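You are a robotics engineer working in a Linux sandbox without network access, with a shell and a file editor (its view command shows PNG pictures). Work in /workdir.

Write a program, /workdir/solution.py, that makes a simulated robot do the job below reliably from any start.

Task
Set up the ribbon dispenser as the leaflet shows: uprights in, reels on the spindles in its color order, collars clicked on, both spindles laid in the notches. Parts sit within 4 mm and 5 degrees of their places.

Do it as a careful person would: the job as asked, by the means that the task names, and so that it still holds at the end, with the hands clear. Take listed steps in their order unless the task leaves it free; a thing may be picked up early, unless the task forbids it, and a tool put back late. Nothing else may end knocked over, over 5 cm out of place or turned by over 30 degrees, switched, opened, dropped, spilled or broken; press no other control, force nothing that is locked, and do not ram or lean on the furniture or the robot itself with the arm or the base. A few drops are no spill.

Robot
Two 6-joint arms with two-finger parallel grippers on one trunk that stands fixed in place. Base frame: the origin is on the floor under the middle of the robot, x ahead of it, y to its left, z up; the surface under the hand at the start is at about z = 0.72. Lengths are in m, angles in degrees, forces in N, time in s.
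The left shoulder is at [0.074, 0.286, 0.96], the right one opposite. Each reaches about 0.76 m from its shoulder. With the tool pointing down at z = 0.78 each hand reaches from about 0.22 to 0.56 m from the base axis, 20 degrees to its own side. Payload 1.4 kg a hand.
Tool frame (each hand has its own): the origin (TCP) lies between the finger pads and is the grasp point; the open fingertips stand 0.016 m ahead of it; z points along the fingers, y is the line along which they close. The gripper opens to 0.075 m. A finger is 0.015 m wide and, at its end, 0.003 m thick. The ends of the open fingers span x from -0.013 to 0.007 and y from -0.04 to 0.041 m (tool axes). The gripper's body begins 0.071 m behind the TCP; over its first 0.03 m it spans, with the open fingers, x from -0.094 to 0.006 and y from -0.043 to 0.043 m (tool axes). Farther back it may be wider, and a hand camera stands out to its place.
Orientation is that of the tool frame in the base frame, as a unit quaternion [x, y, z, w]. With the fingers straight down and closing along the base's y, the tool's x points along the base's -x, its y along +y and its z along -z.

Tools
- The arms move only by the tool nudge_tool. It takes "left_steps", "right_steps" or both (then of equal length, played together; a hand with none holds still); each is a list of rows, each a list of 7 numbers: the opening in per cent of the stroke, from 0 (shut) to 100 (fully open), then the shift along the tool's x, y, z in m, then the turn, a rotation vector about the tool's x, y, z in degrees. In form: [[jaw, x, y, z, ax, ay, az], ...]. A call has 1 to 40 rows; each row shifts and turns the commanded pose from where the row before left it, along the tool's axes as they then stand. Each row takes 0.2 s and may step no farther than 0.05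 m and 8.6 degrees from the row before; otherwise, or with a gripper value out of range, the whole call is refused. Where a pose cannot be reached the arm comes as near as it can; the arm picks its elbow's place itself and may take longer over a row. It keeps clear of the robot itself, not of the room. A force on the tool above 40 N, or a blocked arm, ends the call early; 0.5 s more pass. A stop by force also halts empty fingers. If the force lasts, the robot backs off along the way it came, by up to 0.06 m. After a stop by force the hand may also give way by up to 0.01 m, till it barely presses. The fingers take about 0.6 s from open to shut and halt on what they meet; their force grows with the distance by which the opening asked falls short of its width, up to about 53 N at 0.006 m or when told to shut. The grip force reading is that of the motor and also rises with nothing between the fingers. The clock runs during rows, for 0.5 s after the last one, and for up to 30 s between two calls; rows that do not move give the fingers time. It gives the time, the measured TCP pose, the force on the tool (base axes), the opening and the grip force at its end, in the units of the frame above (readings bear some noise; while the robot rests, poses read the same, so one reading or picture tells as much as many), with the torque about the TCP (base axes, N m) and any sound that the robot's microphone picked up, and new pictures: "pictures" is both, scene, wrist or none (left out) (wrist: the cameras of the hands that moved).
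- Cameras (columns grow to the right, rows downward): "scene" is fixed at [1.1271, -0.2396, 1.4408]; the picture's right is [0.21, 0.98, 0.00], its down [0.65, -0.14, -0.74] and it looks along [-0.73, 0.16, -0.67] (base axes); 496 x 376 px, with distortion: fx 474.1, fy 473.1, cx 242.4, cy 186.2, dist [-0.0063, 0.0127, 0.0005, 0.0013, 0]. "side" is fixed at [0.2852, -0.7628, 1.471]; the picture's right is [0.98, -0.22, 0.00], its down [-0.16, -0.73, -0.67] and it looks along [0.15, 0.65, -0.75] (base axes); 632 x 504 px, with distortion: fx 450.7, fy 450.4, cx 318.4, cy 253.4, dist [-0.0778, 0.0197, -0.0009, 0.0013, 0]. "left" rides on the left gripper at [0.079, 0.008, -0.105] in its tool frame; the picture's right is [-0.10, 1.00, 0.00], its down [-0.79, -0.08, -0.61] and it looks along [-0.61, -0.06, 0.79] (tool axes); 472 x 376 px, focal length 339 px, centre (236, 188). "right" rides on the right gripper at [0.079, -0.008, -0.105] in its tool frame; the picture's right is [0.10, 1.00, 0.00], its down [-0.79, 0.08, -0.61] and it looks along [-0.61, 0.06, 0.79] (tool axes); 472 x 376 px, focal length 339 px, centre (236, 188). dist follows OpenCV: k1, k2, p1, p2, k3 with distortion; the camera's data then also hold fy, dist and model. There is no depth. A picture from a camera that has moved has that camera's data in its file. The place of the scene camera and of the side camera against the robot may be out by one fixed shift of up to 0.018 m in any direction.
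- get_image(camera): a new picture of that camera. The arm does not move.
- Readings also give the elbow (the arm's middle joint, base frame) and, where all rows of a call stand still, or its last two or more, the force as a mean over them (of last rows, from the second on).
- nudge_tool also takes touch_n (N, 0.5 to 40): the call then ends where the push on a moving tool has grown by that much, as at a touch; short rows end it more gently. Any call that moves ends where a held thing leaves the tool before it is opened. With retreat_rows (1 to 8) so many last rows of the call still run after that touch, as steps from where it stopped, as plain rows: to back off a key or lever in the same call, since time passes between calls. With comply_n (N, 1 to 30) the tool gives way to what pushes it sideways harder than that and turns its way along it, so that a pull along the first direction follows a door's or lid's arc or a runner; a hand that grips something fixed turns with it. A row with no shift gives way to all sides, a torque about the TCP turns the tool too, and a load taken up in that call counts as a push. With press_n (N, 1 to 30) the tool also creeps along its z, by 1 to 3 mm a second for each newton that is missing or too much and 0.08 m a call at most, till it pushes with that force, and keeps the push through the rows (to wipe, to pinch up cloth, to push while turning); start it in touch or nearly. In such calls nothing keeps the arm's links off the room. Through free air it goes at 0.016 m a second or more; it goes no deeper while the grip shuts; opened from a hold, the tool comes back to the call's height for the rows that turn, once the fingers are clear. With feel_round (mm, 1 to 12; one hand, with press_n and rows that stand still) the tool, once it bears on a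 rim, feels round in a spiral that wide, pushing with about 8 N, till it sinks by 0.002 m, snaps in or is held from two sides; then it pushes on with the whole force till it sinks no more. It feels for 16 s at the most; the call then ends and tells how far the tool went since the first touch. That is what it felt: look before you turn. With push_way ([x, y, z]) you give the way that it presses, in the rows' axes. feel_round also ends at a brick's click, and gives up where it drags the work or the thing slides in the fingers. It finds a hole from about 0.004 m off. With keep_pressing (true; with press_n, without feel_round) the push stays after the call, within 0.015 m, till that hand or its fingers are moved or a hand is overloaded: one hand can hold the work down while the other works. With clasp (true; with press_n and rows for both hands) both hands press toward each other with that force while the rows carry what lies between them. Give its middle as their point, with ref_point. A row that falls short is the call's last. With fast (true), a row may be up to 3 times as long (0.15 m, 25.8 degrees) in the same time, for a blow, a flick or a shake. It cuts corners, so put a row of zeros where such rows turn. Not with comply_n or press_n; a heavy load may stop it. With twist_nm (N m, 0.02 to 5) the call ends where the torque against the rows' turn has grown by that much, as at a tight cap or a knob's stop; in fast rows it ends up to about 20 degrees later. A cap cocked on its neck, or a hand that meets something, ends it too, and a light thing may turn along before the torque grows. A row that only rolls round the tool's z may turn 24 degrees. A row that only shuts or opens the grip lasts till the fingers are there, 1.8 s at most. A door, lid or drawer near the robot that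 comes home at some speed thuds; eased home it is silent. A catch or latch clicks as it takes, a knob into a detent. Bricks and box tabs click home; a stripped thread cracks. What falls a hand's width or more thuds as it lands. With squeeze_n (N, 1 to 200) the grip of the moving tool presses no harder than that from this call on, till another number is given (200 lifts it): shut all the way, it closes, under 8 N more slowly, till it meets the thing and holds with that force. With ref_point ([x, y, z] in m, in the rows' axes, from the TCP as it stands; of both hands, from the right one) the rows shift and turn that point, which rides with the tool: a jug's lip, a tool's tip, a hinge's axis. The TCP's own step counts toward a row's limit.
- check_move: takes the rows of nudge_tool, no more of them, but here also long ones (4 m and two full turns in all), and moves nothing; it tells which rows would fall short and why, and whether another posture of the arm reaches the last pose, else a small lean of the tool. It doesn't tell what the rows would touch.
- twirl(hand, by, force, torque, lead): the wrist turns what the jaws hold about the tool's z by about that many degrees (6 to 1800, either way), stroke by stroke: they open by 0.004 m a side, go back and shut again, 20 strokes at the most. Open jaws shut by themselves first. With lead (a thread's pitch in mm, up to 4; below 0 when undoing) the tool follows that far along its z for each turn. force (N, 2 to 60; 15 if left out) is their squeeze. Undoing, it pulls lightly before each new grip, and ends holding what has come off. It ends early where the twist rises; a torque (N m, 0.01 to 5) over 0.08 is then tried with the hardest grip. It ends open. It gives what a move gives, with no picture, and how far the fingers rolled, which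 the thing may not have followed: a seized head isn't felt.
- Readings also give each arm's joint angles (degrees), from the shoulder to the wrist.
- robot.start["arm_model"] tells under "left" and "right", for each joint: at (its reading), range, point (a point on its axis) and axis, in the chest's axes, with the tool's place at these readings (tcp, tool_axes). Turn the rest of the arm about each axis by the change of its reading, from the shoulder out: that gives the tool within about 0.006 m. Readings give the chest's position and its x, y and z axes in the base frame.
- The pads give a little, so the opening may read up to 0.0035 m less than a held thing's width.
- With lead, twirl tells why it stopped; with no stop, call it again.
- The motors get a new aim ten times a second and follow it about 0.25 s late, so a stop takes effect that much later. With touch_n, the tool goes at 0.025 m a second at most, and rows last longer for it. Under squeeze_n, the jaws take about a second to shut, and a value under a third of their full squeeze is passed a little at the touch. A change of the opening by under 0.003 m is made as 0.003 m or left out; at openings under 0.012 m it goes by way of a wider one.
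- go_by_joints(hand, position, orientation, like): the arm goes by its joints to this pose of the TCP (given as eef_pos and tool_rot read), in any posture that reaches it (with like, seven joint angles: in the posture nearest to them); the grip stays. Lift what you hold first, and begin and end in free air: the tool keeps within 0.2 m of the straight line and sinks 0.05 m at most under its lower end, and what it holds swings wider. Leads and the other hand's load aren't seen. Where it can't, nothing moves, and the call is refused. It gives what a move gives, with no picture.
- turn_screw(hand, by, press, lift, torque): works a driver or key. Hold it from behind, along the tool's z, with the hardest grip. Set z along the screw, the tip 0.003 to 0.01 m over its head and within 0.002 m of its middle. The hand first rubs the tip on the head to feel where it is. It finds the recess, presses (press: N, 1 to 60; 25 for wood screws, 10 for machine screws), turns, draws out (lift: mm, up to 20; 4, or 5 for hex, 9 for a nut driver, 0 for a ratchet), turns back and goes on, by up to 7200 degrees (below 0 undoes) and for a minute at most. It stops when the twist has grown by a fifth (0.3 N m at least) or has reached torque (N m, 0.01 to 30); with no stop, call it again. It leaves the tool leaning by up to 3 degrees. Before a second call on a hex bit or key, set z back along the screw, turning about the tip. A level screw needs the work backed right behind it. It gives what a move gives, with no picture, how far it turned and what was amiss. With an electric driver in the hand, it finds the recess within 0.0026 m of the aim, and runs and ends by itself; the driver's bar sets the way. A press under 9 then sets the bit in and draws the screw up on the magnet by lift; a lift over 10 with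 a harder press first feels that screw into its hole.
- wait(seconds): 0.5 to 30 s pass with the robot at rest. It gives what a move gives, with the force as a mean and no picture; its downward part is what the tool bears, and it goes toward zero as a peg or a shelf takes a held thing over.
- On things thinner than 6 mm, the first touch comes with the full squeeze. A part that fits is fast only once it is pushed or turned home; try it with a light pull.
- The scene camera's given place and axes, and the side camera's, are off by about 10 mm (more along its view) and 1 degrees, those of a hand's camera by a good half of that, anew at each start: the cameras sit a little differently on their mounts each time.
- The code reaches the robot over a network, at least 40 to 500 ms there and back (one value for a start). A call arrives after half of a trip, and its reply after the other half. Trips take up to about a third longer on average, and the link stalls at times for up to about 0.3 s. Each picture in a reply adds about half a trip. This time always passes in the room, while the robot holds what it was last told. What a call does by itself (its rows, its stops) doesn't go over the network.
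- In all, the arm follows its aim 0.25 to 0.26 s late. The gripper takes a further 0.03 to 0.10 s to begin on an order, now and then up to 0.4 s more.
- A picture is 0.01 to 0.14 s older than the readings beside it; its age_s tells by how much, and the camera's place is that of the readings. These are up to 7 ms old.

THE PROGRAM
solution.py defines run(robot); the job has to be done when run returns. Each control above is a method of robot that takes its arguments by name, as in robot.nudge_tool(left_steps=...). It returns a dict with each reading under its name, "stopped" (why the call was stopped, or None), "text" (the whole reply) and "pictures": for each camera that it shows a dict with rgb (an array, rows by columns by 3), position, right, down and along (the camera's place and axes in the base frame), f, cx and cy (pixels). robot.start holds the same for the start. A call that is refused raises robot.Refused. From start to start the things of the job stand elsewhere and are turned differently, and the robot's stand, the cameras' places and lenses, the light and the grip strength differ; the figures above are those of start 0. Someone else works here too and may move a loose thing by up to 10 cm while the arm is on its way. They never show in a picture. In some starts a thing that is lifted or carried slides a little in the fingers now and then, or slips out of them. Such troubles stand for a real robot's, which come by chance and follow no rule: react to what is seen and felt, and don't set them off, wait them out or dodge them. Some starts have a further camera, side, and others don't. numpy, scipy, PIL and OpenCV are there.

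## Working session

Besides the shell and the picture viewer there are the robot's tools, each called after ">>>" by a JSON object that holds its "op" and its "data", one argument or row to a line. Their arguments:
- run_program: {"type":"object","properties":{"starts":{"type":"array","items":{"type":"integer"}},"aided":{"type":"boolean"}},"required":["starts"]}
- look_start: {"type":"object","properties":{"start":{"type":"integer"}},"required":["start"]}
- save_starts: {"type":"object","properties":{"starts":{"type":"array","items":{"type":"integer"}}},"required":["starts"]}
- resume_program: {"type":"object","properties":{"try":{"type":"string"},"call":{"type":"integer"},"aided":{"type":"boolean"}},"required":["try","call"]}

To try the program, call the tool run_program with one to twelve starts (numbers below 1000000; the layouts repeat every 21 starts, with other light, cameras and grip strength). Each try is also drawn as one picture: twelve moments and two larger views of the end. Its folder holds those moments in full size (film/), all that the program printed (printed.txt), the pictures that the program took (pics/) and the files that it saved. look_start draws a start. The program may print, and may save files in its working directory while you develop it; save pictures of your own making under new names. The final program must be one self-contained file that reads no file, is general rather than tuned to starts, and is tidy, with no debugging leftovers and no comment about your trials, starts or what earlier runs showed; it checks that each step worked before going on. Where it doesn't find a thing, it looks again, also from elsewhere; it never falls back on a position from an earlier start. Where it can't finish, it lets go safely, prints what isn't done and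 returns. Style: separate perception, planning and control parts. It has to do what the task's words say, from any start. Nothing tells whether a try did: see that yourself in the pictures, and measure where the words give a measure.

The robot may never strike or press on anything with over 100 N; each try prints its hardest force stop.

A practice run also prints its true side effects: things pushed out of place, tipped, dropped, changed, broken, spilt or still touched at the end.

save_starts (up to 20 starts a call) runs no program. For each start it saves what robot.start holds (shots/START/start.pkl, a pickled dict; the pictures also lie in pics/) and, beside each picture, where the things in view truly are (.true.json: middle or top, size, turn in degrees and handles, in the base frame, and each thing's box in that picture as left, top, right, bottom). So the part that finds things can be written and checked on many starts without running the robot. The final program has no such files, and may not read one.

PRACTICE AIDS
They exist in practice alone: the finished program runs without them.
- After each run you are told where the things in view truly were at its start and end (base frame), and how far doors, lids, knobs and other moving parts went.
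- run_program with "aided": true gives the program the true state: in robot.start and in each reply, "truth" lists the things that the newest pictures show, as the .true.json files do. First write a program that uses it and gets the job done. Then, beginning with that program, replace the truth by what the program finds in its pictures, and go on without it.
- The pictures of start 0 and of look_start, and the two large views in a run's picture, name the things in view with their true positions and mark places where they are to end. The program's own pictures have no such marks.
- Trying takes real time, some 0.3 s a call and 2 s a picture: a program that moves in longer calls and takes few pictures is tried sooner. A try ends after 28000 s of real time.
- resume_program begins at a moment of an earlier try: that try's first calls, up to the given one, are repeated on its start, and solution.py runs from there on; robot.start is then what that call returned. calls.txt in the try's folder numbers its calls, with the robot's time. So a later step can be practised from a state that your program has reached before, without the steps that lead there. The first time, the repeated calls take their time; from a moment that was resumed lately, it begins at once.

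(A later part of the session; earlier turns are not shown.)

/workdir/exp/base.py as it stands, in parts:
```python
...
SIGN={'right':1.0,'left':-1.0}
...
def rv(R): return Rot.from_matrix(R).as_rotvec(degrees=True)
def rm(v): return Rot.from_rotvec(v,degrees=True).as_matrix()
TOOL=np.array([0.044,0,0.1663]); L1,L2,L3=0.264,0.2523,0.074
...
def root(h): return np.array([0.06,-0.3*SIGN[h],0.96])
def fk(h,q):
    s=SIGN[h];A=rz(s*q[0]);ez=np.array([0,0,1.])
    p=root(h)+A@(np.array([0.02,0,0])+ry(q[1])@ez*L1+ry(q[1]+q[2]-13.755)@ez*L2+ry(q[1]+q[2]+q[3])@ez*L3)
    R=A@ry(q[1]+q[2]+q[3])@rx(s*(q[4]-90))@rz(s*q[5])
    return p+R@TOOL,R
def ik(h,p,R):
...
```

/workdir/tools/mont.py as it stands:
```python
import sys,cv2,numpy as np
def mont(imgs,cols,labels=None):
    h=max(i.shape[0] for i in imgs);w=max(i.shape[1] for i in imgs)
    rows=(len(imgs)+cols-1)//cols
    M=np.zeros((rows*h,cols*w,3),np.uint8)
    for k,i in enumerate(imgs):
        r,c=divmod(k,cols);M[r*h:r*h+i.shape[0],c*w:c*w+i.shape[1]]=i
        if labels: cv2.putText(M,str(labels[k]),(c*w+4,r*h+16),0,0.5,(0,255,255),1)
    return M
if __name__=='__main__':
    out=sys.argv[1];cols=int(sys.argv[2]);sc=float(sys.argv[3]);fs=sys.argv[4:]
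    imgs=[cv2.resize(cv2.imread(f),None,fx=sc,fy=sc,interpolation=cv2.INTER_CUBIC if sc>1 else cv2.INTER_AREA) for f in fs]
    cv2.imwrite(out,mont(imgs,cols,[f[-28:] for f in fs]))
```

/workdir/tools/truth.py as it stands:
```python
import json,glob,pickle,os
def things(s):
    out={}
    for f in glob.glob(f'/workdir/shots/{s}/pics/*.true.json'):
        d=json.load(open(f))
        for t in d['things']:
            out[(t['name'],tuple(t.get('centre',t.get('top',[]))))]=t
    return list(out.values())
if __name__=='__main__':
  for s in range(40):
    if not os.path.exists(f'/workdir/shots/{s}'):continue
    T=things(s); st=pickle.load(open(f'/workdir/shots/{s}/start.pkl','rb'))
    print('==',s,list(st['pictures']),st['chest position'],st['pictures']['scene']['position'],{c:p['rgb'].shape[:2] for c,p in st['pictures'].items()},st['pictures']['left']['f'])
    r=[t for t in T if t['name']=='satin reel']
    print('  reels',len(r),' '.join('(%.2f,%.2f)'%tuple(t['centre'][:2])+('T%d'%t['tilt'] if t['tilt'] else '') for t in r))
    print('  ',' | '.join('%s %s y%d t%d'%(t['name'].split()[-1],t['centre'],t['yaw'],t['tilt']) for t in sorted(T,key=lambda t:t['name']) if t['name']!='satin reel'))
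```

View /workdir/v/a.jpg

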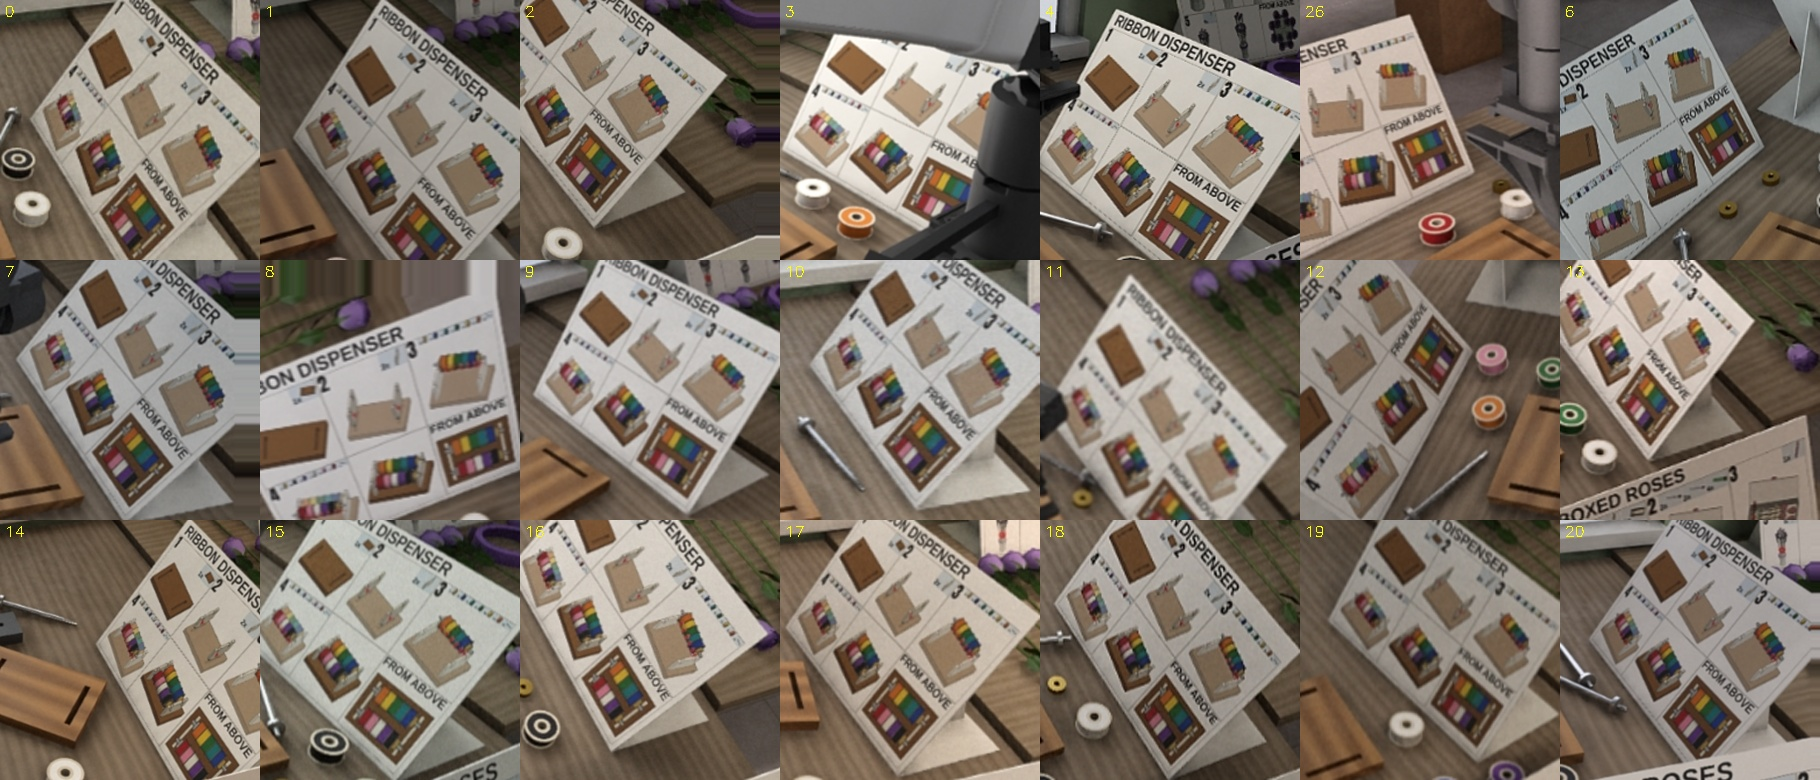

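>>> {"op": "run_program", "data": {
  "starts": [20,4],
  "aided": true
}}

```text
start 20: the program ran to its end; ended at 231 s after 71 calls; force stops 0; side effects: none; picture: runs/005_start20/film.png
truly, at the start (base frame, m): ribbon dispenser base middle [0.5, -0.02, 0.731], turned -90.0 degrees; notched upright middle [0.273, 0.246, 0.765], turned -96.0 degrees; notched upright middle [0.317, 0.241, 0.765], turned -96.0 degrees; ribbon spindle middle [0.644, 0.036, 0.731], turned -151.0 degrees; satin reel middle [0.29, -0.033, 0.733], turned -106.0 degrees; satin reel middle [0.393, -0.214, 0.733], turned -167.0 degrees; satin reel middle [0.662, -0.226, 0.733], turned -155.0 degrees; satin reel middle [0.306, -0.209, 0.733], turned 84.0 degrees; satin reel middle [0.52, -0.176, 0.733], turned -89.0 degrees; ribbon spindle middle [0.66, 0.124, 0.731], turned -180.0 degrees; satin reel middle [0.531, -0.285, 0.733], turned 16.0 degrees; satin reel middle [0.341, -0.12, 0.733], turned -171.0 degrees; satin reel middle [0.411, -0.308, 0.733], turned -76.0 degrees; satin reel middle [0.305, 0.063, 0.733], turned 88.0 degrees; satin reel middle [0.3, -0.302, 0.733], turned -142.0 degrees; spindle collar middle [0.385, -0.003, 0.726], turned 18.0 degrees
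truly, at the end (base frame, m): ribbon dispenser base middle [0.5, -0.02, 0.731], turned -90.0 degrees; notched upright middle [0.273, 0.246, 0.765], turned -96.0 degrees; notched upright middle [0.317, 0.241, 0.765], turned -96.0 degrees; ribbon spindle middle [0.644, 0.036, 0.731], turned -151.0 degrees; satin reel middle [0.29, -0.033, 0.733], turned -106.0 degrees; satin reel middle [0.393, -0.214, 0.733], turned -167.0 degrees; satin reel middle [0.662, -0.226, 0.733], turned -155.0 degrees; satin reel middle [0.306, -0.209, 0.733], turned 84.0 degrees; satin reel middle [0.52, -0.176, 0.733], turned -89.0 degrees; ribbon spindle middle [0.66, 0.124, 0.731], turned -180.0 degrees; satin reel middle [0.531, -0.285, 0.733], turned 16.0 degrees; satin reel middle [0.341, -0.12, 0.733], turned -171.0 degrees; satin reel middle [0.411, -0.308, 0.733], turned -76.0 degrees; satin reel middle [0.305, 0.063, 0.733], turned 88.0 degrees; satin reel middle [0.3, -0.302, 0.733], turned -142.0 degrees; spindle collar middle [0.385, -0.003, 0.726], turned 18.0 degrees
dp [-0.1 -0.7 -0.3] dq [-0.4 -0.   0.1 -0.  -0.4  0.4] F [-0.4, 0.3, -0.4] w 0.075 0.0 None 
55 cal right t 172.7 p [ 0.4529 -0.2919  0.8974] dp [ 0.3 -1.1  2.9] dq [ 0.2 -0.6  0.2 -0.2  0.7  0.6] F [0.3, 1.2, 1.4] w 0.075 0.0 None 
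56 cal right t 177.0 p [ 0.3612 -0.2714  0.876 ] dp [ 0.6 -0.9 -0.1] dq [-0.1  0.1  0.  -0.1  0.1  0.3] F [5.1, 1.9, -2.0] w 0.075 0.0 None 
57 cal right t 179.4 p [ 0.3228 -0.3436  0.9156] dp [-1.5  2.5 -0.3] dq [ 0.2 -0.3  0.4 -0.  -0.2  0.6] F [-2.8, 0.9, -0.6] w 0.075 0.1 None 
58 cal right t 182.6 p [ 0.3912 -0.035   0.8855] dp [-3.2 -0.5  1.1] dq [ 0.2 -0.3  0.1  0.6 -0.1  0.4] F [-0.6, -1.7, 0.5] w 0.075 0.1 None 
59 cal right t 186.6 p [ 0.3444 -0.1311  0.9325] dp [ 2.2 -0.4 -4.3] dq [-0.4  0.4  0.3 -0.8 -0.2  0. ] F [1.3, 0.9, -0.5] w 0.075 0.0 None 
60 cal right t 191.4 p [ 0.3135 -0.107   0.898 ] dp [-0.5 -0.7  0.6] dq [-0.1 -0.3  0.1  0.2 -0.1  0.2] F [4.9, 0.4, 0.4] w 0.075 0.0 None 
61 cal right t 194.8 p [ 0.3737 -0.2428  0.8781] dp [-3.1 -0.6  0.3] dq [-0.2 -0.8  0.7 -0.1 -0.4  0.1] F [-1.0, -0.1, -0.3] w 0.075 0.0 None 
62 cal right t 199.2 p [ 0.4681 -0.2027  0.9582] dp [-0.6 -1.8  2.6] dq [-0.2 -0.7  0.4 -0.3  0.1  0.2] F [-2.3, -1.2, -0.5] w 0.075 0.1 None 
63 cal right t 203.4 p [ 0.4507 -0.2965  0.9395] dp [-1.1 -2.5 -2.2] dq [-0.1  0.1  0.4 -0.1  0.3 -0.4] F [1.6, 0.1, 0.6] w 0.075 0.1 None 
64 cal right t 206.5 p [ 0.4204 -0.2618  0.9724] dp [ 0.4 -1.  -2.1] dq [-0.2  0.3  0.1 -0.1 -0.2 -0.3] F [0.7, -0.6, 0.1] w 0.075 0.0 None 
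65 cal right t 210.3 p [ 0.3147 -0.2203  0.9229] dp [ 2.  -2.7  1.8] dq [-0.4 -0.6  0.1 -0.3  0.4  0.1] F [-0.3, -0.4, 0.7] w 0.075 0.1 None 
66 cal right t 213.1 p [ 0.3156 -0.0612  0.9198] dp [ 0.  -0.5  1. ] dq [ 0.1 -0.6  0.6 -0.6  0.2 -0.2] F [-0.3, -1.4, -0.5] w 0.075 0.0 None 
67 cal right t 216.0 p [ 0.2724 -0.3574  0.9251] dp [ 0.4 -1.5  2. ] dq [-0.3 -0.5 -0.1  0.   0.  -0.1] F [-1.5, 1.0, -1.8] w 0.075 0.2 None 
68 cal right t 219.2 p [ 0.3406 -0.245   0.9675] dp [-0.6 -3.8 -0.1] dq [-0.9 -0.  -0.   0.2 -0.3 -1. ] F [0.2, -0.4, 0.0] w 0.075 0.1 None 
69 cal right t 223.0 p [ 0.4187 -0.2752  0.8937] dp [-0.1 -2.4  2.2] dq [-0.4 -0.6  0.4 -0.2 -0.1 -0.1] F [-1.9, -0.2, -0.2] w 0.075 0.1 None 
70 cal right t 226.2 p [ 0.3172 -0.2436  0.9635] dp [ 1.2 -1.6 -2.7] dq [-0.1  0.6 -0.2 -0.1  0.4 -0.2] F [1.6, -0.3, 0.5] w 0.075 0.0 None 
71 cal right t 230.3 p [ 0.4128 -0.0979  0.8613] dp [-2.4 -2.8  2.7] dq [-0.1 -0.8  0.4  0.7 -0.1  0.4] F [-1.2, -0.4, 0.6] w 0.075 0.1 None

start 4: the program ran to its end; ended at 236 s after 71 calls; force stops 0; side effects: none; picture: runs/005_start4/film.png
truly, at the start (base frame, m): ribbon dispenser base middle [0.45, -0.07, 0.731], turned -90.0 degrees; notched upright middle [0.251, 0.193, 0.765], turned -69.0 degrees; notched upright middle [0.292, 0.209, 0.765], turned -69.0 degrees; ribbon spindle middle [0.588, -0.032, 0.731], turned -153.0 degrees; satin reel middle [0.247, -0.042, 0.733], turned -22.0 degrees; satin reel middle [0.598, -0.297, 0.733], turned 2.0 degrees; satin reel middle [0.521, -0.23, 0.733], turned -93.0 degrees; satin reel middle [0.252, -0.259, 0.733], turned 66.0 degrees; satin reel middle [0.6, -0.202, 0.733], turned 97.0 degrees; ribbon spindle middle [0.582, 0.132, 0.731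], turned -66.0 degrees; satin reel middle [0.501, -0.336, 0.733], turned 134.0 degrees; satin reel middle [0.307, -0.166, 0.733], turned -88.0 degrees; satin reel middle [0.347, -0.291, 0.733], turned 174.0 degrees; satin reel middle [0.236, 0.057, 0.733], turned -77.0 degrees; satin reel middle [0.241, -0.358, 0.733], turned 154.0 degrees; spindle collar middle [0.458, -0.249, 0.726], turned -1.0 degrees
truly, at the end (base frame, m): ribbon dispenser base middle [0.45, -0.07, 0.731], turned -90.0 degrees; notched upright middle [0.251, 0.193, 0.765], turned -69.0 degrees; notched upright middle [0.292, 0.209, 0.765], turned -69.0 degrees; ribbon spindle middle [0.588, -0.032, 0.731], turned -153.0 degrees; satin reel middle [0.247, -0.042, 0.733], turned -22.0 degrees; satin reel middle [0.598, -0.297, 0.733], turned 2.0 degrees; satin reel middle [0.521, -0.23, 0.733], turned -93.0 degrees; satin reel middle [0.252, -0.259, 0.733], turned 66.0 degrees; satin reel middle [0.6, -0.202, 0.733], turned 97.0 degrees; ribbon spindle middle [0.582, 0.132, 0.731], turned -66.0 degrees; satin reel middle [0.501, -0.336, 0.733], turned 134.0 degrees; satin reel middle [0.307, -0.166, 0.733], turned -88.0 degrees; satin reel middle [0.347, -0.291, 0.733], turned 174.0 degrees; satin reel middle [0.236, 0.057, 0.733], turned -77.0 degrees; satin reel middle [0.241, -0.358, 0.733], turned 154.0 degrees; spindle collar middle [0.458, -0.249, 0.726], turned -1.0 degrees
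8] dp [-1.2 -1.4 -0.4] dq [-0.3 -0.5  0.7 -0.3 -0.2  0.4] F [-1.6, -1.4, -0.6] w 0.075 0.0 None 
55 cal right t 176.9 p [ 0.4507 -0.2909  0.8947] dp [-1.9 -0.1  0.2] dq [ 0.2 -0.7  0.9 -0.7  0.4  0.7] F [-0.5, 0.8, -0.2] w 0.075 0.0 None 
56 cal right t 181.1 p [ 0.362  -0.2721  0.8761] dp [ 1.4 -1.6 -0. ] dq [-0.5  0.2 -0.1 -0.2 -0.3 -0.2] F [1.4, -0.5, 0.4] w 0.075 0.0 None 
57 cal right t 183.6 p [ 0.3225 -0.3479  0.915 ] dp [-1.8 -1.8 -0.9] dq [-0.3 -0.5  0.8 -0.6  0.3  0.3] F [-0.8, 1.2, 0.7] w 0.075 0.1 None 
58 cal right t 186.9 p [ 0.3949 -0.0341  0.8846] dp [0.5 0.4 0.2] dq [-0.   0.3 -0.5  0.4 -0.2  0.3] F [-2.7, -1.9, -0.1] w 0.075 0.0 None 
59 cal right t 190.7 p [ 0.3417 -0.1306  0.9343] dp [-0.5  0.1 -2.5] dq [-0.2  0.2  0.2 -0.1 -0.3  0.4] F [-0.6, 0.1, -0.6] w 0.075 0.0 None 
60 cal right t 195.6 p [ 0.3137 -0.1068  0.8977] dp [-0.3 -0.5  0.3] dq [-0.3  0.2 -0.2  0.3 -0.6 -0.1] F [1.8, 0.0, -0.6] w 0.075 0.1 None 
61 cal right t 199.1 p [ 0.3747 -0.2424  0.8776] dp [-2.1 -0.2 -0.2] dq [-0.2 -0.7  0.7 -0.3 -0.4  0.2] F [-1.5, -0.3, 0.2] w 0.075 0.1 None 
62 cal right t 203.6 p [ 0.4685 -0.2046  0.957 ] dp [-0.2 -3.7  1.4] dq [-0.3 -0.7  0.7 -0.5  0.4  0.2] F [-0.1, -0.5, -0.3] w 0.075 0.1 None 
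63 cal right t 207.9 p [ 0.4519 -0.2969  0.9395] dp [ 0.1 -2.9 -2.2] dq [-0.2  0.5 -0.2  0.2  0.3 -0.2] F [2.3, 0.0, -0.4] w 0.075 0.3 None 
64 cal right t 210.9 p [ 0.4214 -0.2616  0.973 ] dp [ 1.4 -0.8 -1.5] dq [-0.2  0.3 -0.2 -0.1 -0.1 -0. ] F [1.3, 0.0, -0.4] w 0.075 0.0 None 
65 cal right t 214.8 p [ 0.3131 -0.2193  0.9213] dp [ 0.4 -1.7  0.2] dq [-0.2 -0.2  0.2 -0.3  0.3  0.2] F [-6.1, -1.6, -2.5] w 0.075 0.1 None 
66 cal right t 217.7 p [ 0.3149 -0.0618  0.9196] dp [-0.7 -1.1  0.8] dq [-0.1 -0.7  0.6 -0.4 -0.1 -0.1] F [-1.3, -1.6, 0.4] w 0.075 0.0 None 
67 cal right t 220.8 p [ 0.2693 -0.3563  0.9193] dp [-2.7 -0.4 -3.8] dq [ 0.1 -0.7  1.5 -1.2  0.5  0.5] F [-2.1, 0.7, -0.4] w 0.075 0.1 None 
68 cal right t 224.0 p [ 0.3409 -0.2427  0.9651] dp [-0.3 -1.5 -2.5] dq [-0.2  0.1  0.4 -0.4  0.2 -0.4] F [1.4, -1.5, 0.5] w 0.075 0.0 None 
69 cal right t 227.9 p [ 0.4183 -0.2758  0.8922] dp [-0.5 -3.   0.7] dq [-0.6 -0.7  0.9 -0.6 -0.3  0. ] F [-2.4, 0.0, -1.9] w 0.075 0.0 None 
70 cal right t 231.2 p [ 0.3156 -0.2434  0.965 ] dp [-0.4 -1.4 -1.2] dq [-0.1  0.2 -0.   0.2  0.3 -0.5] F [2.3, -0.2, 0.5] w 0.075 0.0 None 
71 cal right t 235.4 p [ 0.4159 -0.0948  0.8605] dp [0.7 0.3 1.9] dq [-0.1 -0.3 -0.1  0.2 -0.2  0.2] F [-0.4, 0.2, 0.8] w 0.075 0.1 None
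```

```bash
cd /workdir
cat > tools/vis0.py <<'E'
import sys,pickle,cv2,numpy as np
sys.path.insert(0,'/workdir/exp');sys.path.insert(0,'/workdir/tools')
from base import *
from scipy.optimize import least_squares
from mont import mont
def camR(p): 
    M=np.c_[p['right'],p['down'],p['along']];u,_,v=np.linalg.svd(M);return u@v
def proj(X,C,R,f=339.,cx=236.,cy=188.):
    d=(X-C)@R;return np.stack([cx+f*d[...,0]/d[...,2],cy+f*d[...,1]/d[...,2]],-1)
def samp(img,uv):
    uv=uv.astype(np.float32);return cv2.remap(img,uv[...,0],uv[...,1],cv2.INTER_CUBIC,borderMode=cv2.BORDER_REPLICATE)
def rings(rgb):
    hsv=cv2.cvtColor(cv2.GaussianBlur(rgb,(0,0),0.8),cv2.COLOR_RGB2HSV);H,S,V=[hsv[...,i].astype(int) for i in range(3)]
    out={}
    for k,(h,dh,s) in {0:(178,6,120),1:(172,9,55),3:(142,14,70),5:(13,4,150),6:(25,5,130),7:(65,14,70),8:(90,10,80),9:(112,10,90)}.items():
        m=((abs((H-h+90)%180-90)<=dh)&(S>s)&(V>75)).astype(np.uint8)
        cs,hi=cv2.findContours(m,cv2.RETR_CCOMP,cv2.CHAIN_APPROX_NONE)
        for c,hh in zip(cs,hi[0] if hi is not None else []):
            if hh[3]>=0 or hh[2]<0 or len(c)<40:continue
            e=cv2.fitEllipse(c);a=np.radians(e[2]);A=np.array([[np.cos(a),-np.sin(a)],[np.sin(a),np.cos(a)]])*np.array(e[1])/2
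            r=np.linalg.norm((c[:,0]-e[0])@np.linalg.inv(A).T,axis=1)
            if np.abs(r-1).max()*min(e[1])/2>1.6: continue
            t=np.linspace(0,2*np.pi,60,endpoint=False);u=np.c_[np.cos(t),np.sin(t)];P=u@A.T+e[0];N=u@np.linalg.inv(A);N/=np.linalg.norm(N,axis=1)[:,None]
            o=np.arange(-2.5,3.01,0.1);pr=samp(cv2.GaussianBlur(rgb.astype(np.float32),(0,0),0.6),P[:,None]+N[:,None]*o[None,:,None]).min(2)
            g=pr[:,10:]-pr[:,:-10];P=P+N*o[5:-5][g.argmax(1)][:,None]
            out[k]=P
    return out
E
cat > tools/cal0.py <<'E'
from vis0 import *
run=sys.argv[1];L=pickle.load(open(run+'/log.pkl','rb'));h='right'
T=np.array([t['centre'] for t in L[0][2]['truth'] if t['name']=='satin reel']);T[:,2]=0.746
D=[]
for tag,k,r in L:
    if tag!='cal':continue
    p=r['pictures'][h];g=rings(p['rgb']);C=p['position'];R=camR(p)
    def res(x,g=g):
        o=[]
        for k,P in g.items():
            Rr=rm(x[3:6])@R;Cc=C+x[:3]*1e-3;d=np.c_[(P-[235.5,187.5])/339,np.ones(len(P))]@Rr.T;X=Cc+d*((0.746-Cc[2])/d[:,2])[:,None]
            o.append(np.linalg.norm(X-T[k],axis=1)*1e3-x[6])
        return np.concatenate(o)
    g={k:P for k,P in g.items() if res(np.zeros(7),{k:P}).mean()<70}
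    if len(g)<2:continue
    def res0(x): return np.concatenate([proj(T[k],C+x[:3]*1e-3,rm(x[3:6])@R)-P.mean(0) for k,P in g.items()]+[x[:3]*0.1])
    x=least_squares(res0,np.zeros(6)).x
    s=least_squares(lambda x:res(x,g),np.r_[x,25]);x=s.x
    q=np.delete(r[h+'_joint angles'],2);tp=np.array(r[h+'_eef_pos']);tR=Rot.from_quat(r[h+'_tool_rot']).as_matrix()
    D.append(dict(g=g,C=C,R=R,q=q,tp=tp,tR=tR,x=x,qc=ik(h,*k['cmd'][h])))
    if len(g)>=5 and len(D)<30: print(len(g),q,x.round(1),s.fun.std().round(2),'tcp',((C+x[:3]*1e-3+rm(x[3:6])@(tp-C)-tp)*1e3).round(1),((fk(h,q)[0]-tp)*1e3).round(1),(tR.T@(C-tp)*1e3).round(1))
pickle.dump((D,T),open(run+'/D.pkl','wb'))
E
python3 tools/cal0.py runs/005_start20; python3 tools/cal0.py runs/005_start4
```

```text
5 [ 21.3 -25.7 144.9  34.  110.4 -28.2] [-6.1 -0.8 -9.9  1.5 -1.4 -1.9 24.8] 0.24 tcp [-2.9 -2.4 -6.2] [0.1 0.1 0. ] [  79.    -7.  -104.6]
5 [ -6.3  -4.2 118.2  45.3  70.5 -80.3] [ -6.3  -2.6 -10.8   1.7  -0.4  -2.2  24.7] 0.64 tcp [-1.7 -2.4 -7.3] [0.2 0.3 0.3] [  79.2   -7.4 -104.5]
5 [ 11.8  20.9 100.2  68.3  85.  -92.4] [-7.6 -8.5 -7.5  0.5 -0.9 -3.  24.7] 0.26 tcp [-1.9 -5.6 -7.5] [-0.3  0.2 -0.1] [  78.8   -7.8 -104.4]
5 [ 20.3  12.1 104.1  59.7  92.9 -38.8] [-9.9 -1.2 -6.9  0.5 -1.  -2.5 24.8] 0.26 tcp [-5.2 -2.4 -5.6] [ 0.5 -0.1  0.1] [  79.    -8.  -104.4]
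5 [ 39.1  -0.4 119.2  61.8 123.4  15.3] [ -7.2   1.5 -12.3   0.7  -2.1  -2.5  24.8] 0.21 tcp [-4.6 -2.1 -8.5] [-0.  -0.2  0. ] [  79.3   -7.7 -104.5]
6 [ 39.3  10.9 112.5  61.5 110.2  39.3] [ -5.8   3.6 -12.    0.2  -1.7  -2.8  24.8] 0.22 tcp [-4.4 -0.8 -9.3] [ 0.3 -0.4  0.2] [  79.3   -7.5 -104.5]
5 [ 16.8 -15.8 121.3  58.   83.5  52.9] [-1.9 10.8 -5.9 -0.  -0.2 -2.5 24.8] 0.23 tcp [-2.5  6.8 -5.5] [ 0.4 -0.2  0. ] [  79.1   -7.7 -104.5]
5 [ 30.3   2.1 124.3  48.7 103.2  50. ] [-3.8  6.8 -9.8  0.1 -1.1 -2.5 24.8] 0.22 tcp [-3.8  2.7 -8. ] [-0.1 -0.3  0.1] [  79.2   -7.9 -104.5]
5 [-12.2  -4.3 122.1  59.6  87.  -26.4] [ 3.2  5.3 -4.6 -3.6 -1.8  0.6 24.4] 0.6 tcp [ 5.9  0.1 -3.8] [ 0.  -0.   0.1] [  78.8   -7.8 -104.4]
```

```bash
cd /workdir; cat > tools/cal1.py <<'E'
from vis0 import *
run=sys.argv[1];h='right';D,T=pickle.load(open(run+'/D.pkl','rb'))
print(len(D),sum(len(d['g']) for d in D))
def c_(a):return np.cos(np.radians(a))
def s_(a):return np.sin(np.radians(a))
def rx(a):return np.array([[1,0,0],[0,c_(a),-s_(a)],[0,s_(a),c_(a)]])
def ry(a):return np.array([[c_(a),0,s_(a)],[0,1,0],[-s_(a),0,c_(a)]])
def rz(a):return np.array([[c_(a),-s_(a),0],[s_(a),c_(a),0],[0,0,1]])
def chain(h,q):
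    s=SIGN[h];A=rz(s*q[0]);ez=np.array([0,0,1.]);n=A[:,1]
    p1=root(h)+A[:,0]*0.02;p2=p1+A@ry(q[1])@ez*L1;p3=p2+A@ry(q[1]+q[2]-13.755)@ez*L2;B=A@ry(q[1:4].sum());W=p3+B@ez*L3
    R=B@rx(s*(q[4]-90))@rz(s*q[5])
    return np.array([root(h),p1,p2,p3,W,W]),np.array([s*ez,n,n,n,s*B[:,0],s*R[:,2]]),W+R@TOOL,R
def grav(h,q):
    P,A,t,R=chain(h,q);ms=[(1,1.4,(P[1]+P[2])/2),(2,1.0,(P[2]+P[3])/2),(3,0.5,(P[3]+P[4])/2),(4,0.4,P[4]),(5,0.7,P[4]+R@[0.012,0,0.08])]
    return np.array([sum(A[j]@np.cross(c-P[j],[0,0,-9.81*m]) for l,m,c in ms if l>=j) for j in range(6)])
for d in D:
    d['P'],d['A'],_,_=chain(h,d['q']);d['tau']=grav(h,d['q']);d['dq']=d['qc']-d['q']
    d['pts']=np.concatenate([P[::5] for P in d['g'].values()]);d['k']=np.concatenate([[k]*12 for k in d['g']])
G=dict(off=6,mr=3,mt=3,rad=1,lm=20,f=1,c=2,k=1,comp=6,sg=6,sd=6,gain=6,bt=3,br=2,len=3)
def unpack(x,on):
    o={k:np.zeros(n) for k,n in G.items()};i=0
    for k in on:o[k]=x[i:i+G[k]];i+=G[k]
    return o
def cam(d,o):
    dq=o['off']+o['comp']*d['tau']+o['sg']*np.tanh(d['tau']/0.05)+o['sd']*np.tanh(d['dq']/0.15)+o['gain']*(d['q']-[0,0,100,60,90,0])/100
    P,A,t0,R0=chain(h,d['q']);_,_,t,R=chain(h,d['q']+dq);E=R@R0.T
    tp=d['tp']+t-t0+o['bt']*1e-3+o['len']@((P[2:5]-P[1:4])/np.array([L1,L2,L3])[:,None])*1e-3;tR=E@d['tR'];B=rm([*o['br'],0])
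    return B@(tp+E@(d['C']-d['tp'])+tR@o['mt']*1e-3-root(h))+root(h), B@E@d['R']@rm(o['mr'])
def res(x,on,split=False):
    o=unpack(x,on);out=[]
    for d in D:
        C,R=cam(d,o);u=(d['pts']-[235.5,187.5]-o['c'])/(339+o['f']);u=u*(1-o['k']*0.01*(u**2).sum(1))[:,None];v=np.c_[u,np.ones(len(u))]@R.T;X=C+v*((0.746-C[2])/v[:,2])[:,None]
        out.append(np.linalg.norm(X[:,:2]-T[d['k'],:2]-o['lm'].reshape(10,2)[d['k']]*1e-3,axis=1)*1e3-24.8-o['rad'])
    if split:return out
    return np.concatenate(out+[x*0.02,o['lm']*1.0])
b=['off','mr','mt','rad','lm']
for ex in [[],['f'],['f','c','k'],['comp'],['sg'],['sd'],['gain'],['bt','br'],['len'],['comp','sg'],['comp','sg','sd'],['comp','sg','sd','f','c','k'],['comp','sg','sd','f','c','k','gain','bt','br','len']]:
    on=b+ex;s=least_squares(res,np.zeros(sum(G[k] for k in on)),args=(on,),loss='soft_l1',max_nfev=25);o=unpack(s.x,on);r=np.concatenate(res(s.x,on,True))
    print(ex,'mad',(np.median(abs(r))*1.48).round(3),{k:o[k].round(2).tolist() for k in on if k!='lm'})
E
time python3 tools/cal1.py runs/005_start20
```

```text
47 147
[] mad 0.948 {'off': [-0.66, -0.1, 0.47, -0.67, -0.66, 32.12], 'mr': [-0.57, 17.72, -23.32], 'mt': [-13.3, -61.95, 3.47], 'rad': [0.14]}
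['f'] mad 0.953 {'off': [-0.66, -0.1, 0.47, -0.67, -0.67, 32.83], 'mr': [-0.57, 18.16, -23.88], 'mt': [-14.44, -63.13, 3.82], 'rad': [0.14], 'f': [-0.54]}
['f', 'c', 'k'] mad 0.938 {'off': [-0.67, -0.14, 0.52, -0.72, -0.68, 33.77], 'mr': [-0.09, 18.88, -24.71], 'mt': [-16.09, -63.98, 5.23], 'rad': [0.15], 'f': [-2.2], 'c': [2.01, -2.8], 'k': [0.56]}
['comp'] mad 0.845 {'off': [-0.71, -1.42, 1.44, -0.82, -0.67, 23.36], 'mr': [-0.39, 12.17, -16.62], 'mt': [-4.95, -42.97, 4.9], 'rad': [-0.05], 'comp': [-0.0, 0.11, -0.06, 0.55, 0.38, 3.5]}
['sg'] mad 0.873 {'off': [-0.68, -0.07, 0.2, -0.67, -0.69, 26.27], 'mr': [-0.55, 14.12, -18.82], 'mt': [-6.53, -50.35, 3.59], 'rad': [0.18], 'sg': [-0.0, -0.07, 0.2, 0.05, -0.03, 0.35]}
['sd'] mad 0.888 {'off': [-0.65, -0.07, 0.44, -0.72, -0.67, 31.77], 'mr': [-0.57, 17.49, -23.11], 'mt': [-12.78, -61.21, 3.22], 'rad': [0.17], 'sd': [-0.01, -0.02, -0.01, -0.02, 0.05, -0.08]}
['gain'] mad 0.832 {'off': [-0.56, 0.15, 0.57, -1.08, -0.64, 12.17], 'mr': [-0.35, 5.3, -7.76], 'mt': [3.05, -19.15, 2.14], 'rad': [0.05], 'gain': [-0.75, 0.11, -0.21, -0.36, 0.41, -0.2]}
['bt', 'br'] mad 0.748 {'off': [0.01, 0.96, 0.61, -1.23, -0.7, 13.24], 'mr': [-0.27, 6.22, -8.47], 'mt': [1.71, -23.09, 2.82], 'rad': [0.12], 'bt': [-2.41, -3.6, -1.62], 'br': [-0.15, -1.33]}
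['len'] mad 0.803 {'off': [-0.62, 0.33, 0.59, -1.26, -0.66, 33.07], 'mr': [-0.59, 18.22, -24.17], 'mt': [-14.2, -63.35, 4.52], 'rad': [0.11], 'len': [0.1, -1.93, -2.83]}
['comp', 'sg'] mad 0.803 {'off': [-0.72, -0.62, 0.69, -0.87, -0.68, 27.93], 'mr': [-0.41, 15.0, -20.19], 'mt': [-9.32, -52.46, 4.06], 'rad': [-0.02], 'comp': [-0.0, 0.09, -0.04, 0.36, -0.23, -0.86], 'sg': [-0.0, -0.62, 0.69, 0.03, 0.08, 0.25]}
['comp', 'sg', 'sd'] mad 0.78 {'off': [-0.67, -0.57, 0.71, -0.73, -0.67, 22.09], 'mr': [-0.37, 11.37, -15.65], 'mt': [-3.56, -40.45, 3.97], 'rad': [0.03], 'comp': [-0.0, 0.1, -0.1, 0.43, -0.27, 4.43], 'sg': [-0.0, -0.57, 0.71, 0.04, 0.1, -0.1], 'sd': [-0.0, -0.04, 0.02, 0.01, 0.03, -0.07]}
['comp', 'sg', 'sd', 'f', 'c', 'k'] mad 0.748 {'off': [-0.69, -0.53, 0.81, -0.9, -0.68, 21.34], 'mr': [0.11, 11.02, -15.1], 'mt': [-5.8, -37.27, 7.52], 'rad': [0.03], 'comp': [0.0, 0.09, -0.12, 0.38, -0.52, 4.22], 'sg': [0.0, -0.53, 0.81, 0.05, 0.11, -0.07], 'sd': [-0.0, -0.04, 0.02, 0.02, 0.03, -0.05], 'f': [-5.26], 'c': [1.43, -2.72], 'k': [-0.07]}
['comp', 'sg', 'sd', 'f', 'c', 'k', 'gain', 'bt', 'br', 'len'] mad 0.542 {'off': [-0.06, 0.36, 1.32, -1.55, -0.72, 20.55], 'mr': [-0.19, 10.66, -14.34], 'mt': [-5.16, -37.11, 6.98], 'rad': [-0.06], 'comp': [0.0, -0.12, -0.15, 0.53, 0.03, 17.32], 'sg': [0.0, 0.36, 1.32, 0.05, 0.13, -0.84], 'sd': [-0.03, -0.02, 0.01, 0.02, 0.01, -0.06], 'f': [-2.55], 'c': [0.39, -0.11], 'k': [-0.65], 'gain': [0.28, 1.77, -1.26, -0.55, -0.05, 0.11], 'bt': [1.27, -2.54, -3.18], 'br': [-0.09, -1.33], 'len': [3.87, -0.15, 1.26]}
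real	1m35.862s
user	2m6.574s
sys	0m0.128s
```

```bash
cd /workdir; python3 tools/mont.py v/a.jpg 4 1 shots/{1,2,3,4,8,20}/pics/000_right.png shots/{1,2,3,4,8,20}/pics/000_left.png
```

```text
(no output)
```

View /workdir/v/a.jpg

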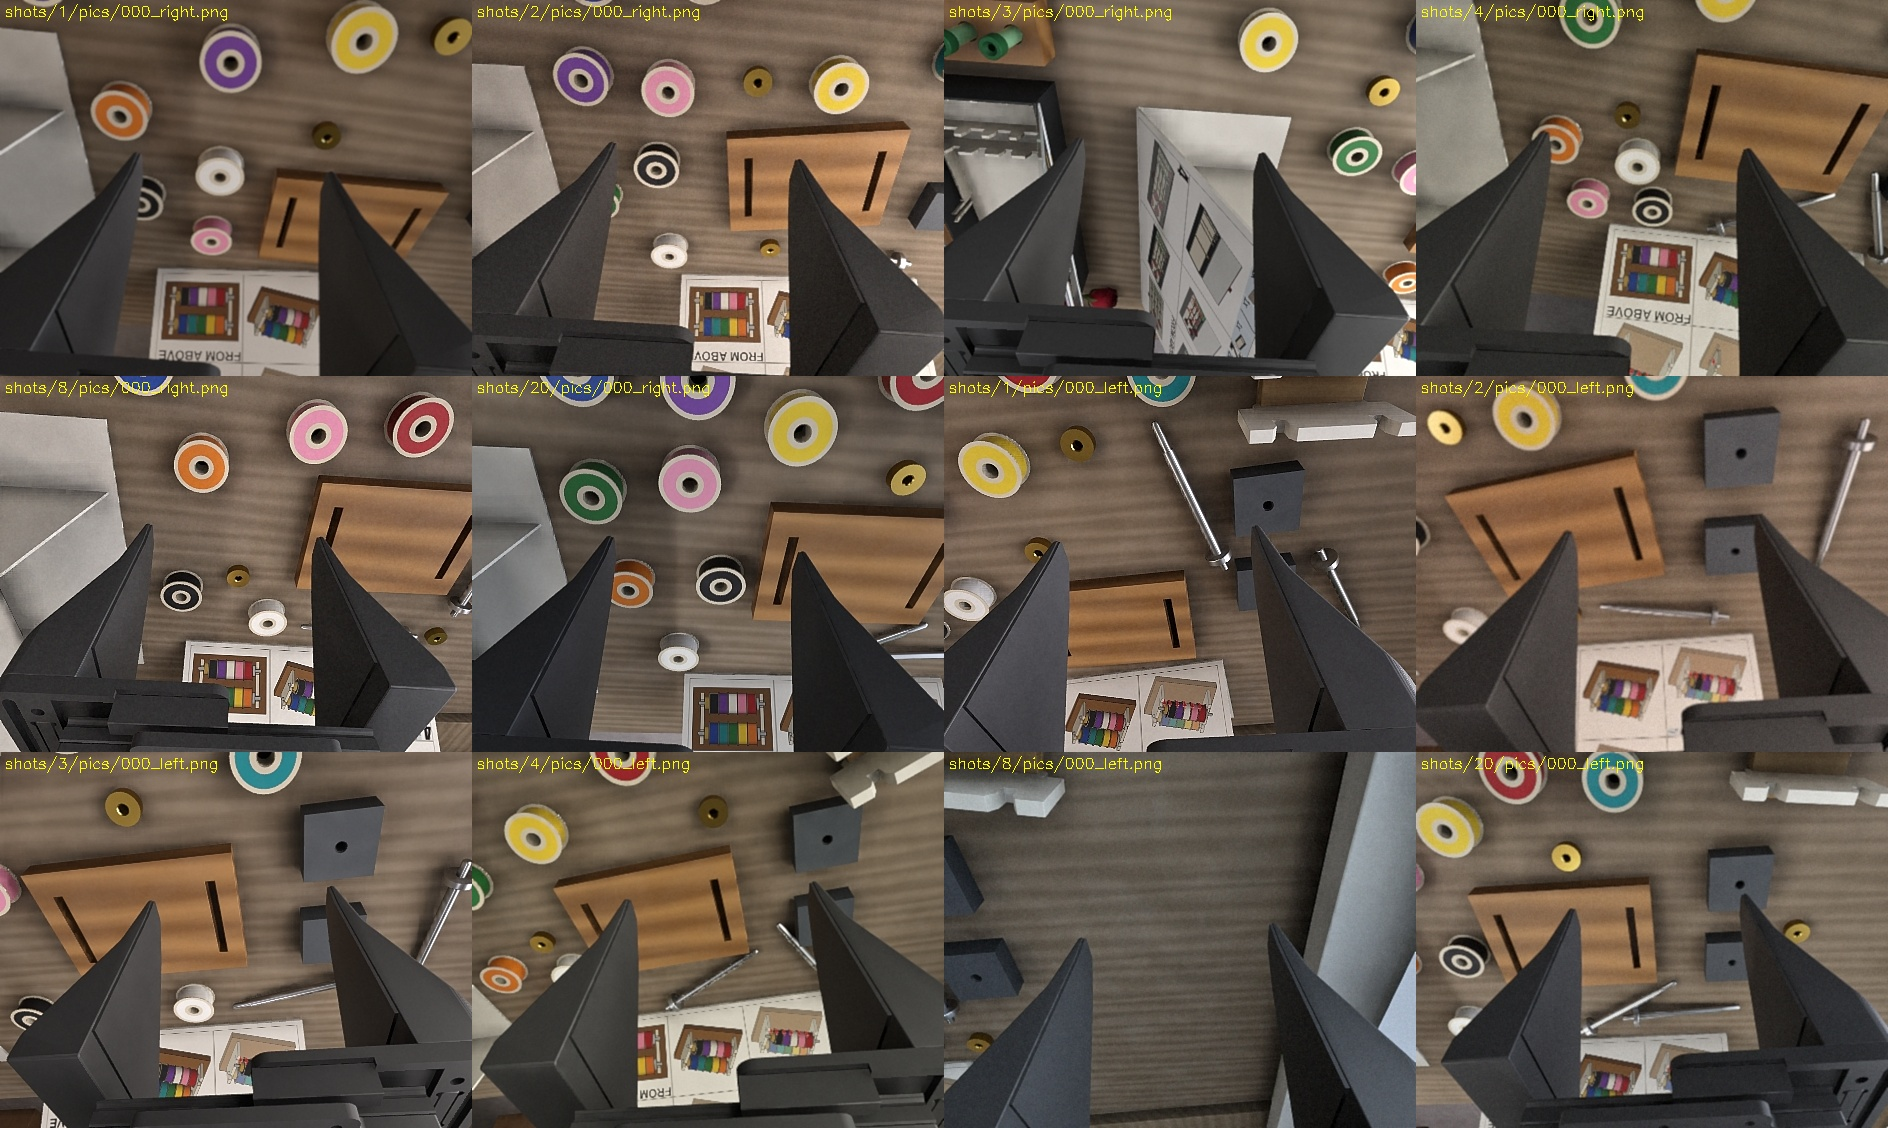

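```bash
cd /workdir; cat > tools/t1.py <<'E'
from vis0 import *
for s in [0,1,2,3,4,8,20]:
    st=pickle.load(open(f'shots/{s}/start.pkl','rb'));o=[]
    for h in SIGN:
        p=st['pictures'][h];tR=Rot.from_quat(st[h+'_tool_rot']).as_matrix();o+=[(tR.T@(p['position']-st[h+'_eef_pos'])*1e3).round(1),rv(tR.T@camR(p)).round(1),p['f'],p['cx'],p['cy']]
    print(s,*o)
# radial profile of reels
D,T=pickle.load(open('runs/005_start20/D.pkl','rb'));L=[l for l in pickle.load(open('runs/005_start20/log.pkl','rb')) if l[0]=='cal']
prof={}
for d in D:
    if len(d['g'])<3:continue
    rgb=[l[2]['pictures']['right']['rgb'] for l in L if np.allclose(l[2]['pictures']['right']['position'],d['C'])][0]
    x=d['x']
    for k in d['g']:
        r=np.arange(0,34,0.1)*1e-3;t=np.linspace(0,6.28,60);X=T[k]+np.stack([r[:,None]*np.cos(t),r[:,None]*np.sin(t),0*r[:,None]*t],-1)
        prof.setdefault(k,[]).append(samp(rgb.astype(np.float32),proj(X,d['C']+x[:3]*1e-3,rm(x[3:6])@d['R'],339,235.5,187.5)).mean(1))
from scipy.signal import find_peaks
for k,v in sorted(prof.items()):
    p=np.median(v,0);g=np.linalg.norm(p[4:]-p[:-4],axis=1);print(k,(find_peaks(g,prominence=3)[0]+2)/10,p[180].round(),p[270].round(),p[100].round())
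E
python3 tools/t1.py
```

```text
0 [  79.4   -7.7 -104.7] [-30.5 -27.8  81.2] 339.0 236.0 188.0 [  79.2    7.9 -104.4] [-28.4 -31.4  91.8] 339.0 236.0 188.0
1 [  79.5   -8.  -104.5] [-30.5 -27.7  81.2] 339.0 236.0 188.0 [  79.     8.  -104.2] [-28.3 -31.4  91.8] 339.0 236.0 188.0
2 [  79.4   -7.7 -104.7] [-30.4 -27.8  81.1] 339.0 236.0 188.0 [  79.4    7.6 -104.3] [-28.4 -31.5  91.7] 339.0 236.0 188.0
3 [  79.4   -7.7 -104.7] [-30.6 -27.7  81.1] 339.0 236.0 188.0 [  79.     7.6 -104.2] [-28.5 -31.4  91.8] 339.0 236.0 188.0
4 [  79.3   -7.8 -104.6] [-30.5 -27.8  81.1] 339.0 236.0 188.0 [  79.3    7.6 -104.2] [-28.5 -31.5  91.8] 339.0 236.0 188.0
8 [  76.6   -7.8 -101.5] [-30.5 -27.7  81.1] 339.0 236.0 188.0 [  79.4    7.9 -104.1] [-28.3 -31.4  91.8] 339.0 236.0 188.0
20 [  79.1   -7.5 -104.7] [-30.6 -27.8  81.1] 339.0 236.0 188.0 [  79.     7.7 -104. ] [-28.5 -31.4  91.7] 339.0 236.0 188.0
0 [ 7.8  9.5 13.2 23.2 24.8 26.4 27.5 29.2] [139.  53.  62.] [176. 167. 156.] [174. 167. 156.]
1 [ 4.2  7.7  8.8 13.  24.9 28.  29.  30.4] [194. 130. 158.] [186. 178. 165.] [181. 174. 160.]
3 [ 4.1  7.8  8.9 12.  13.  14.2 24.9 26.  27.9 29.1 30.5] [102.  68. 141.] [180. 173. 160.] [178. 171. 158.]
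5 [ 7.6 13.1 24.9 29. ] [161.  91.  36.] [177. 164. 151.] [168. 161. 149.]
6 [ 4.   7.7  9.1 12.9 24.9 27.8 28.9 30.4] [190. 167.  62.] [180. 173. 160.] [176. 169. 156.]
7 [ 2.9  7.8  9.1 11.8 13.1 14.5 23.5 25.  26.3 27.9 29.2 31.1] [38. 84. 49.] [158. 153. 141.] [156. 150. 138.]
8 [ 7.6 12.8 24.9 29.1] [ 64. 121. 132.] [171. 168. 159.] [179. 177. 167.]
9 [ 5.5  7.7  9.  12.1 13.  14.3 24.9 26.  28.  29.1] [ 53.  74. 141.] [180. 173. 160.] [178. 171. 157.]
```

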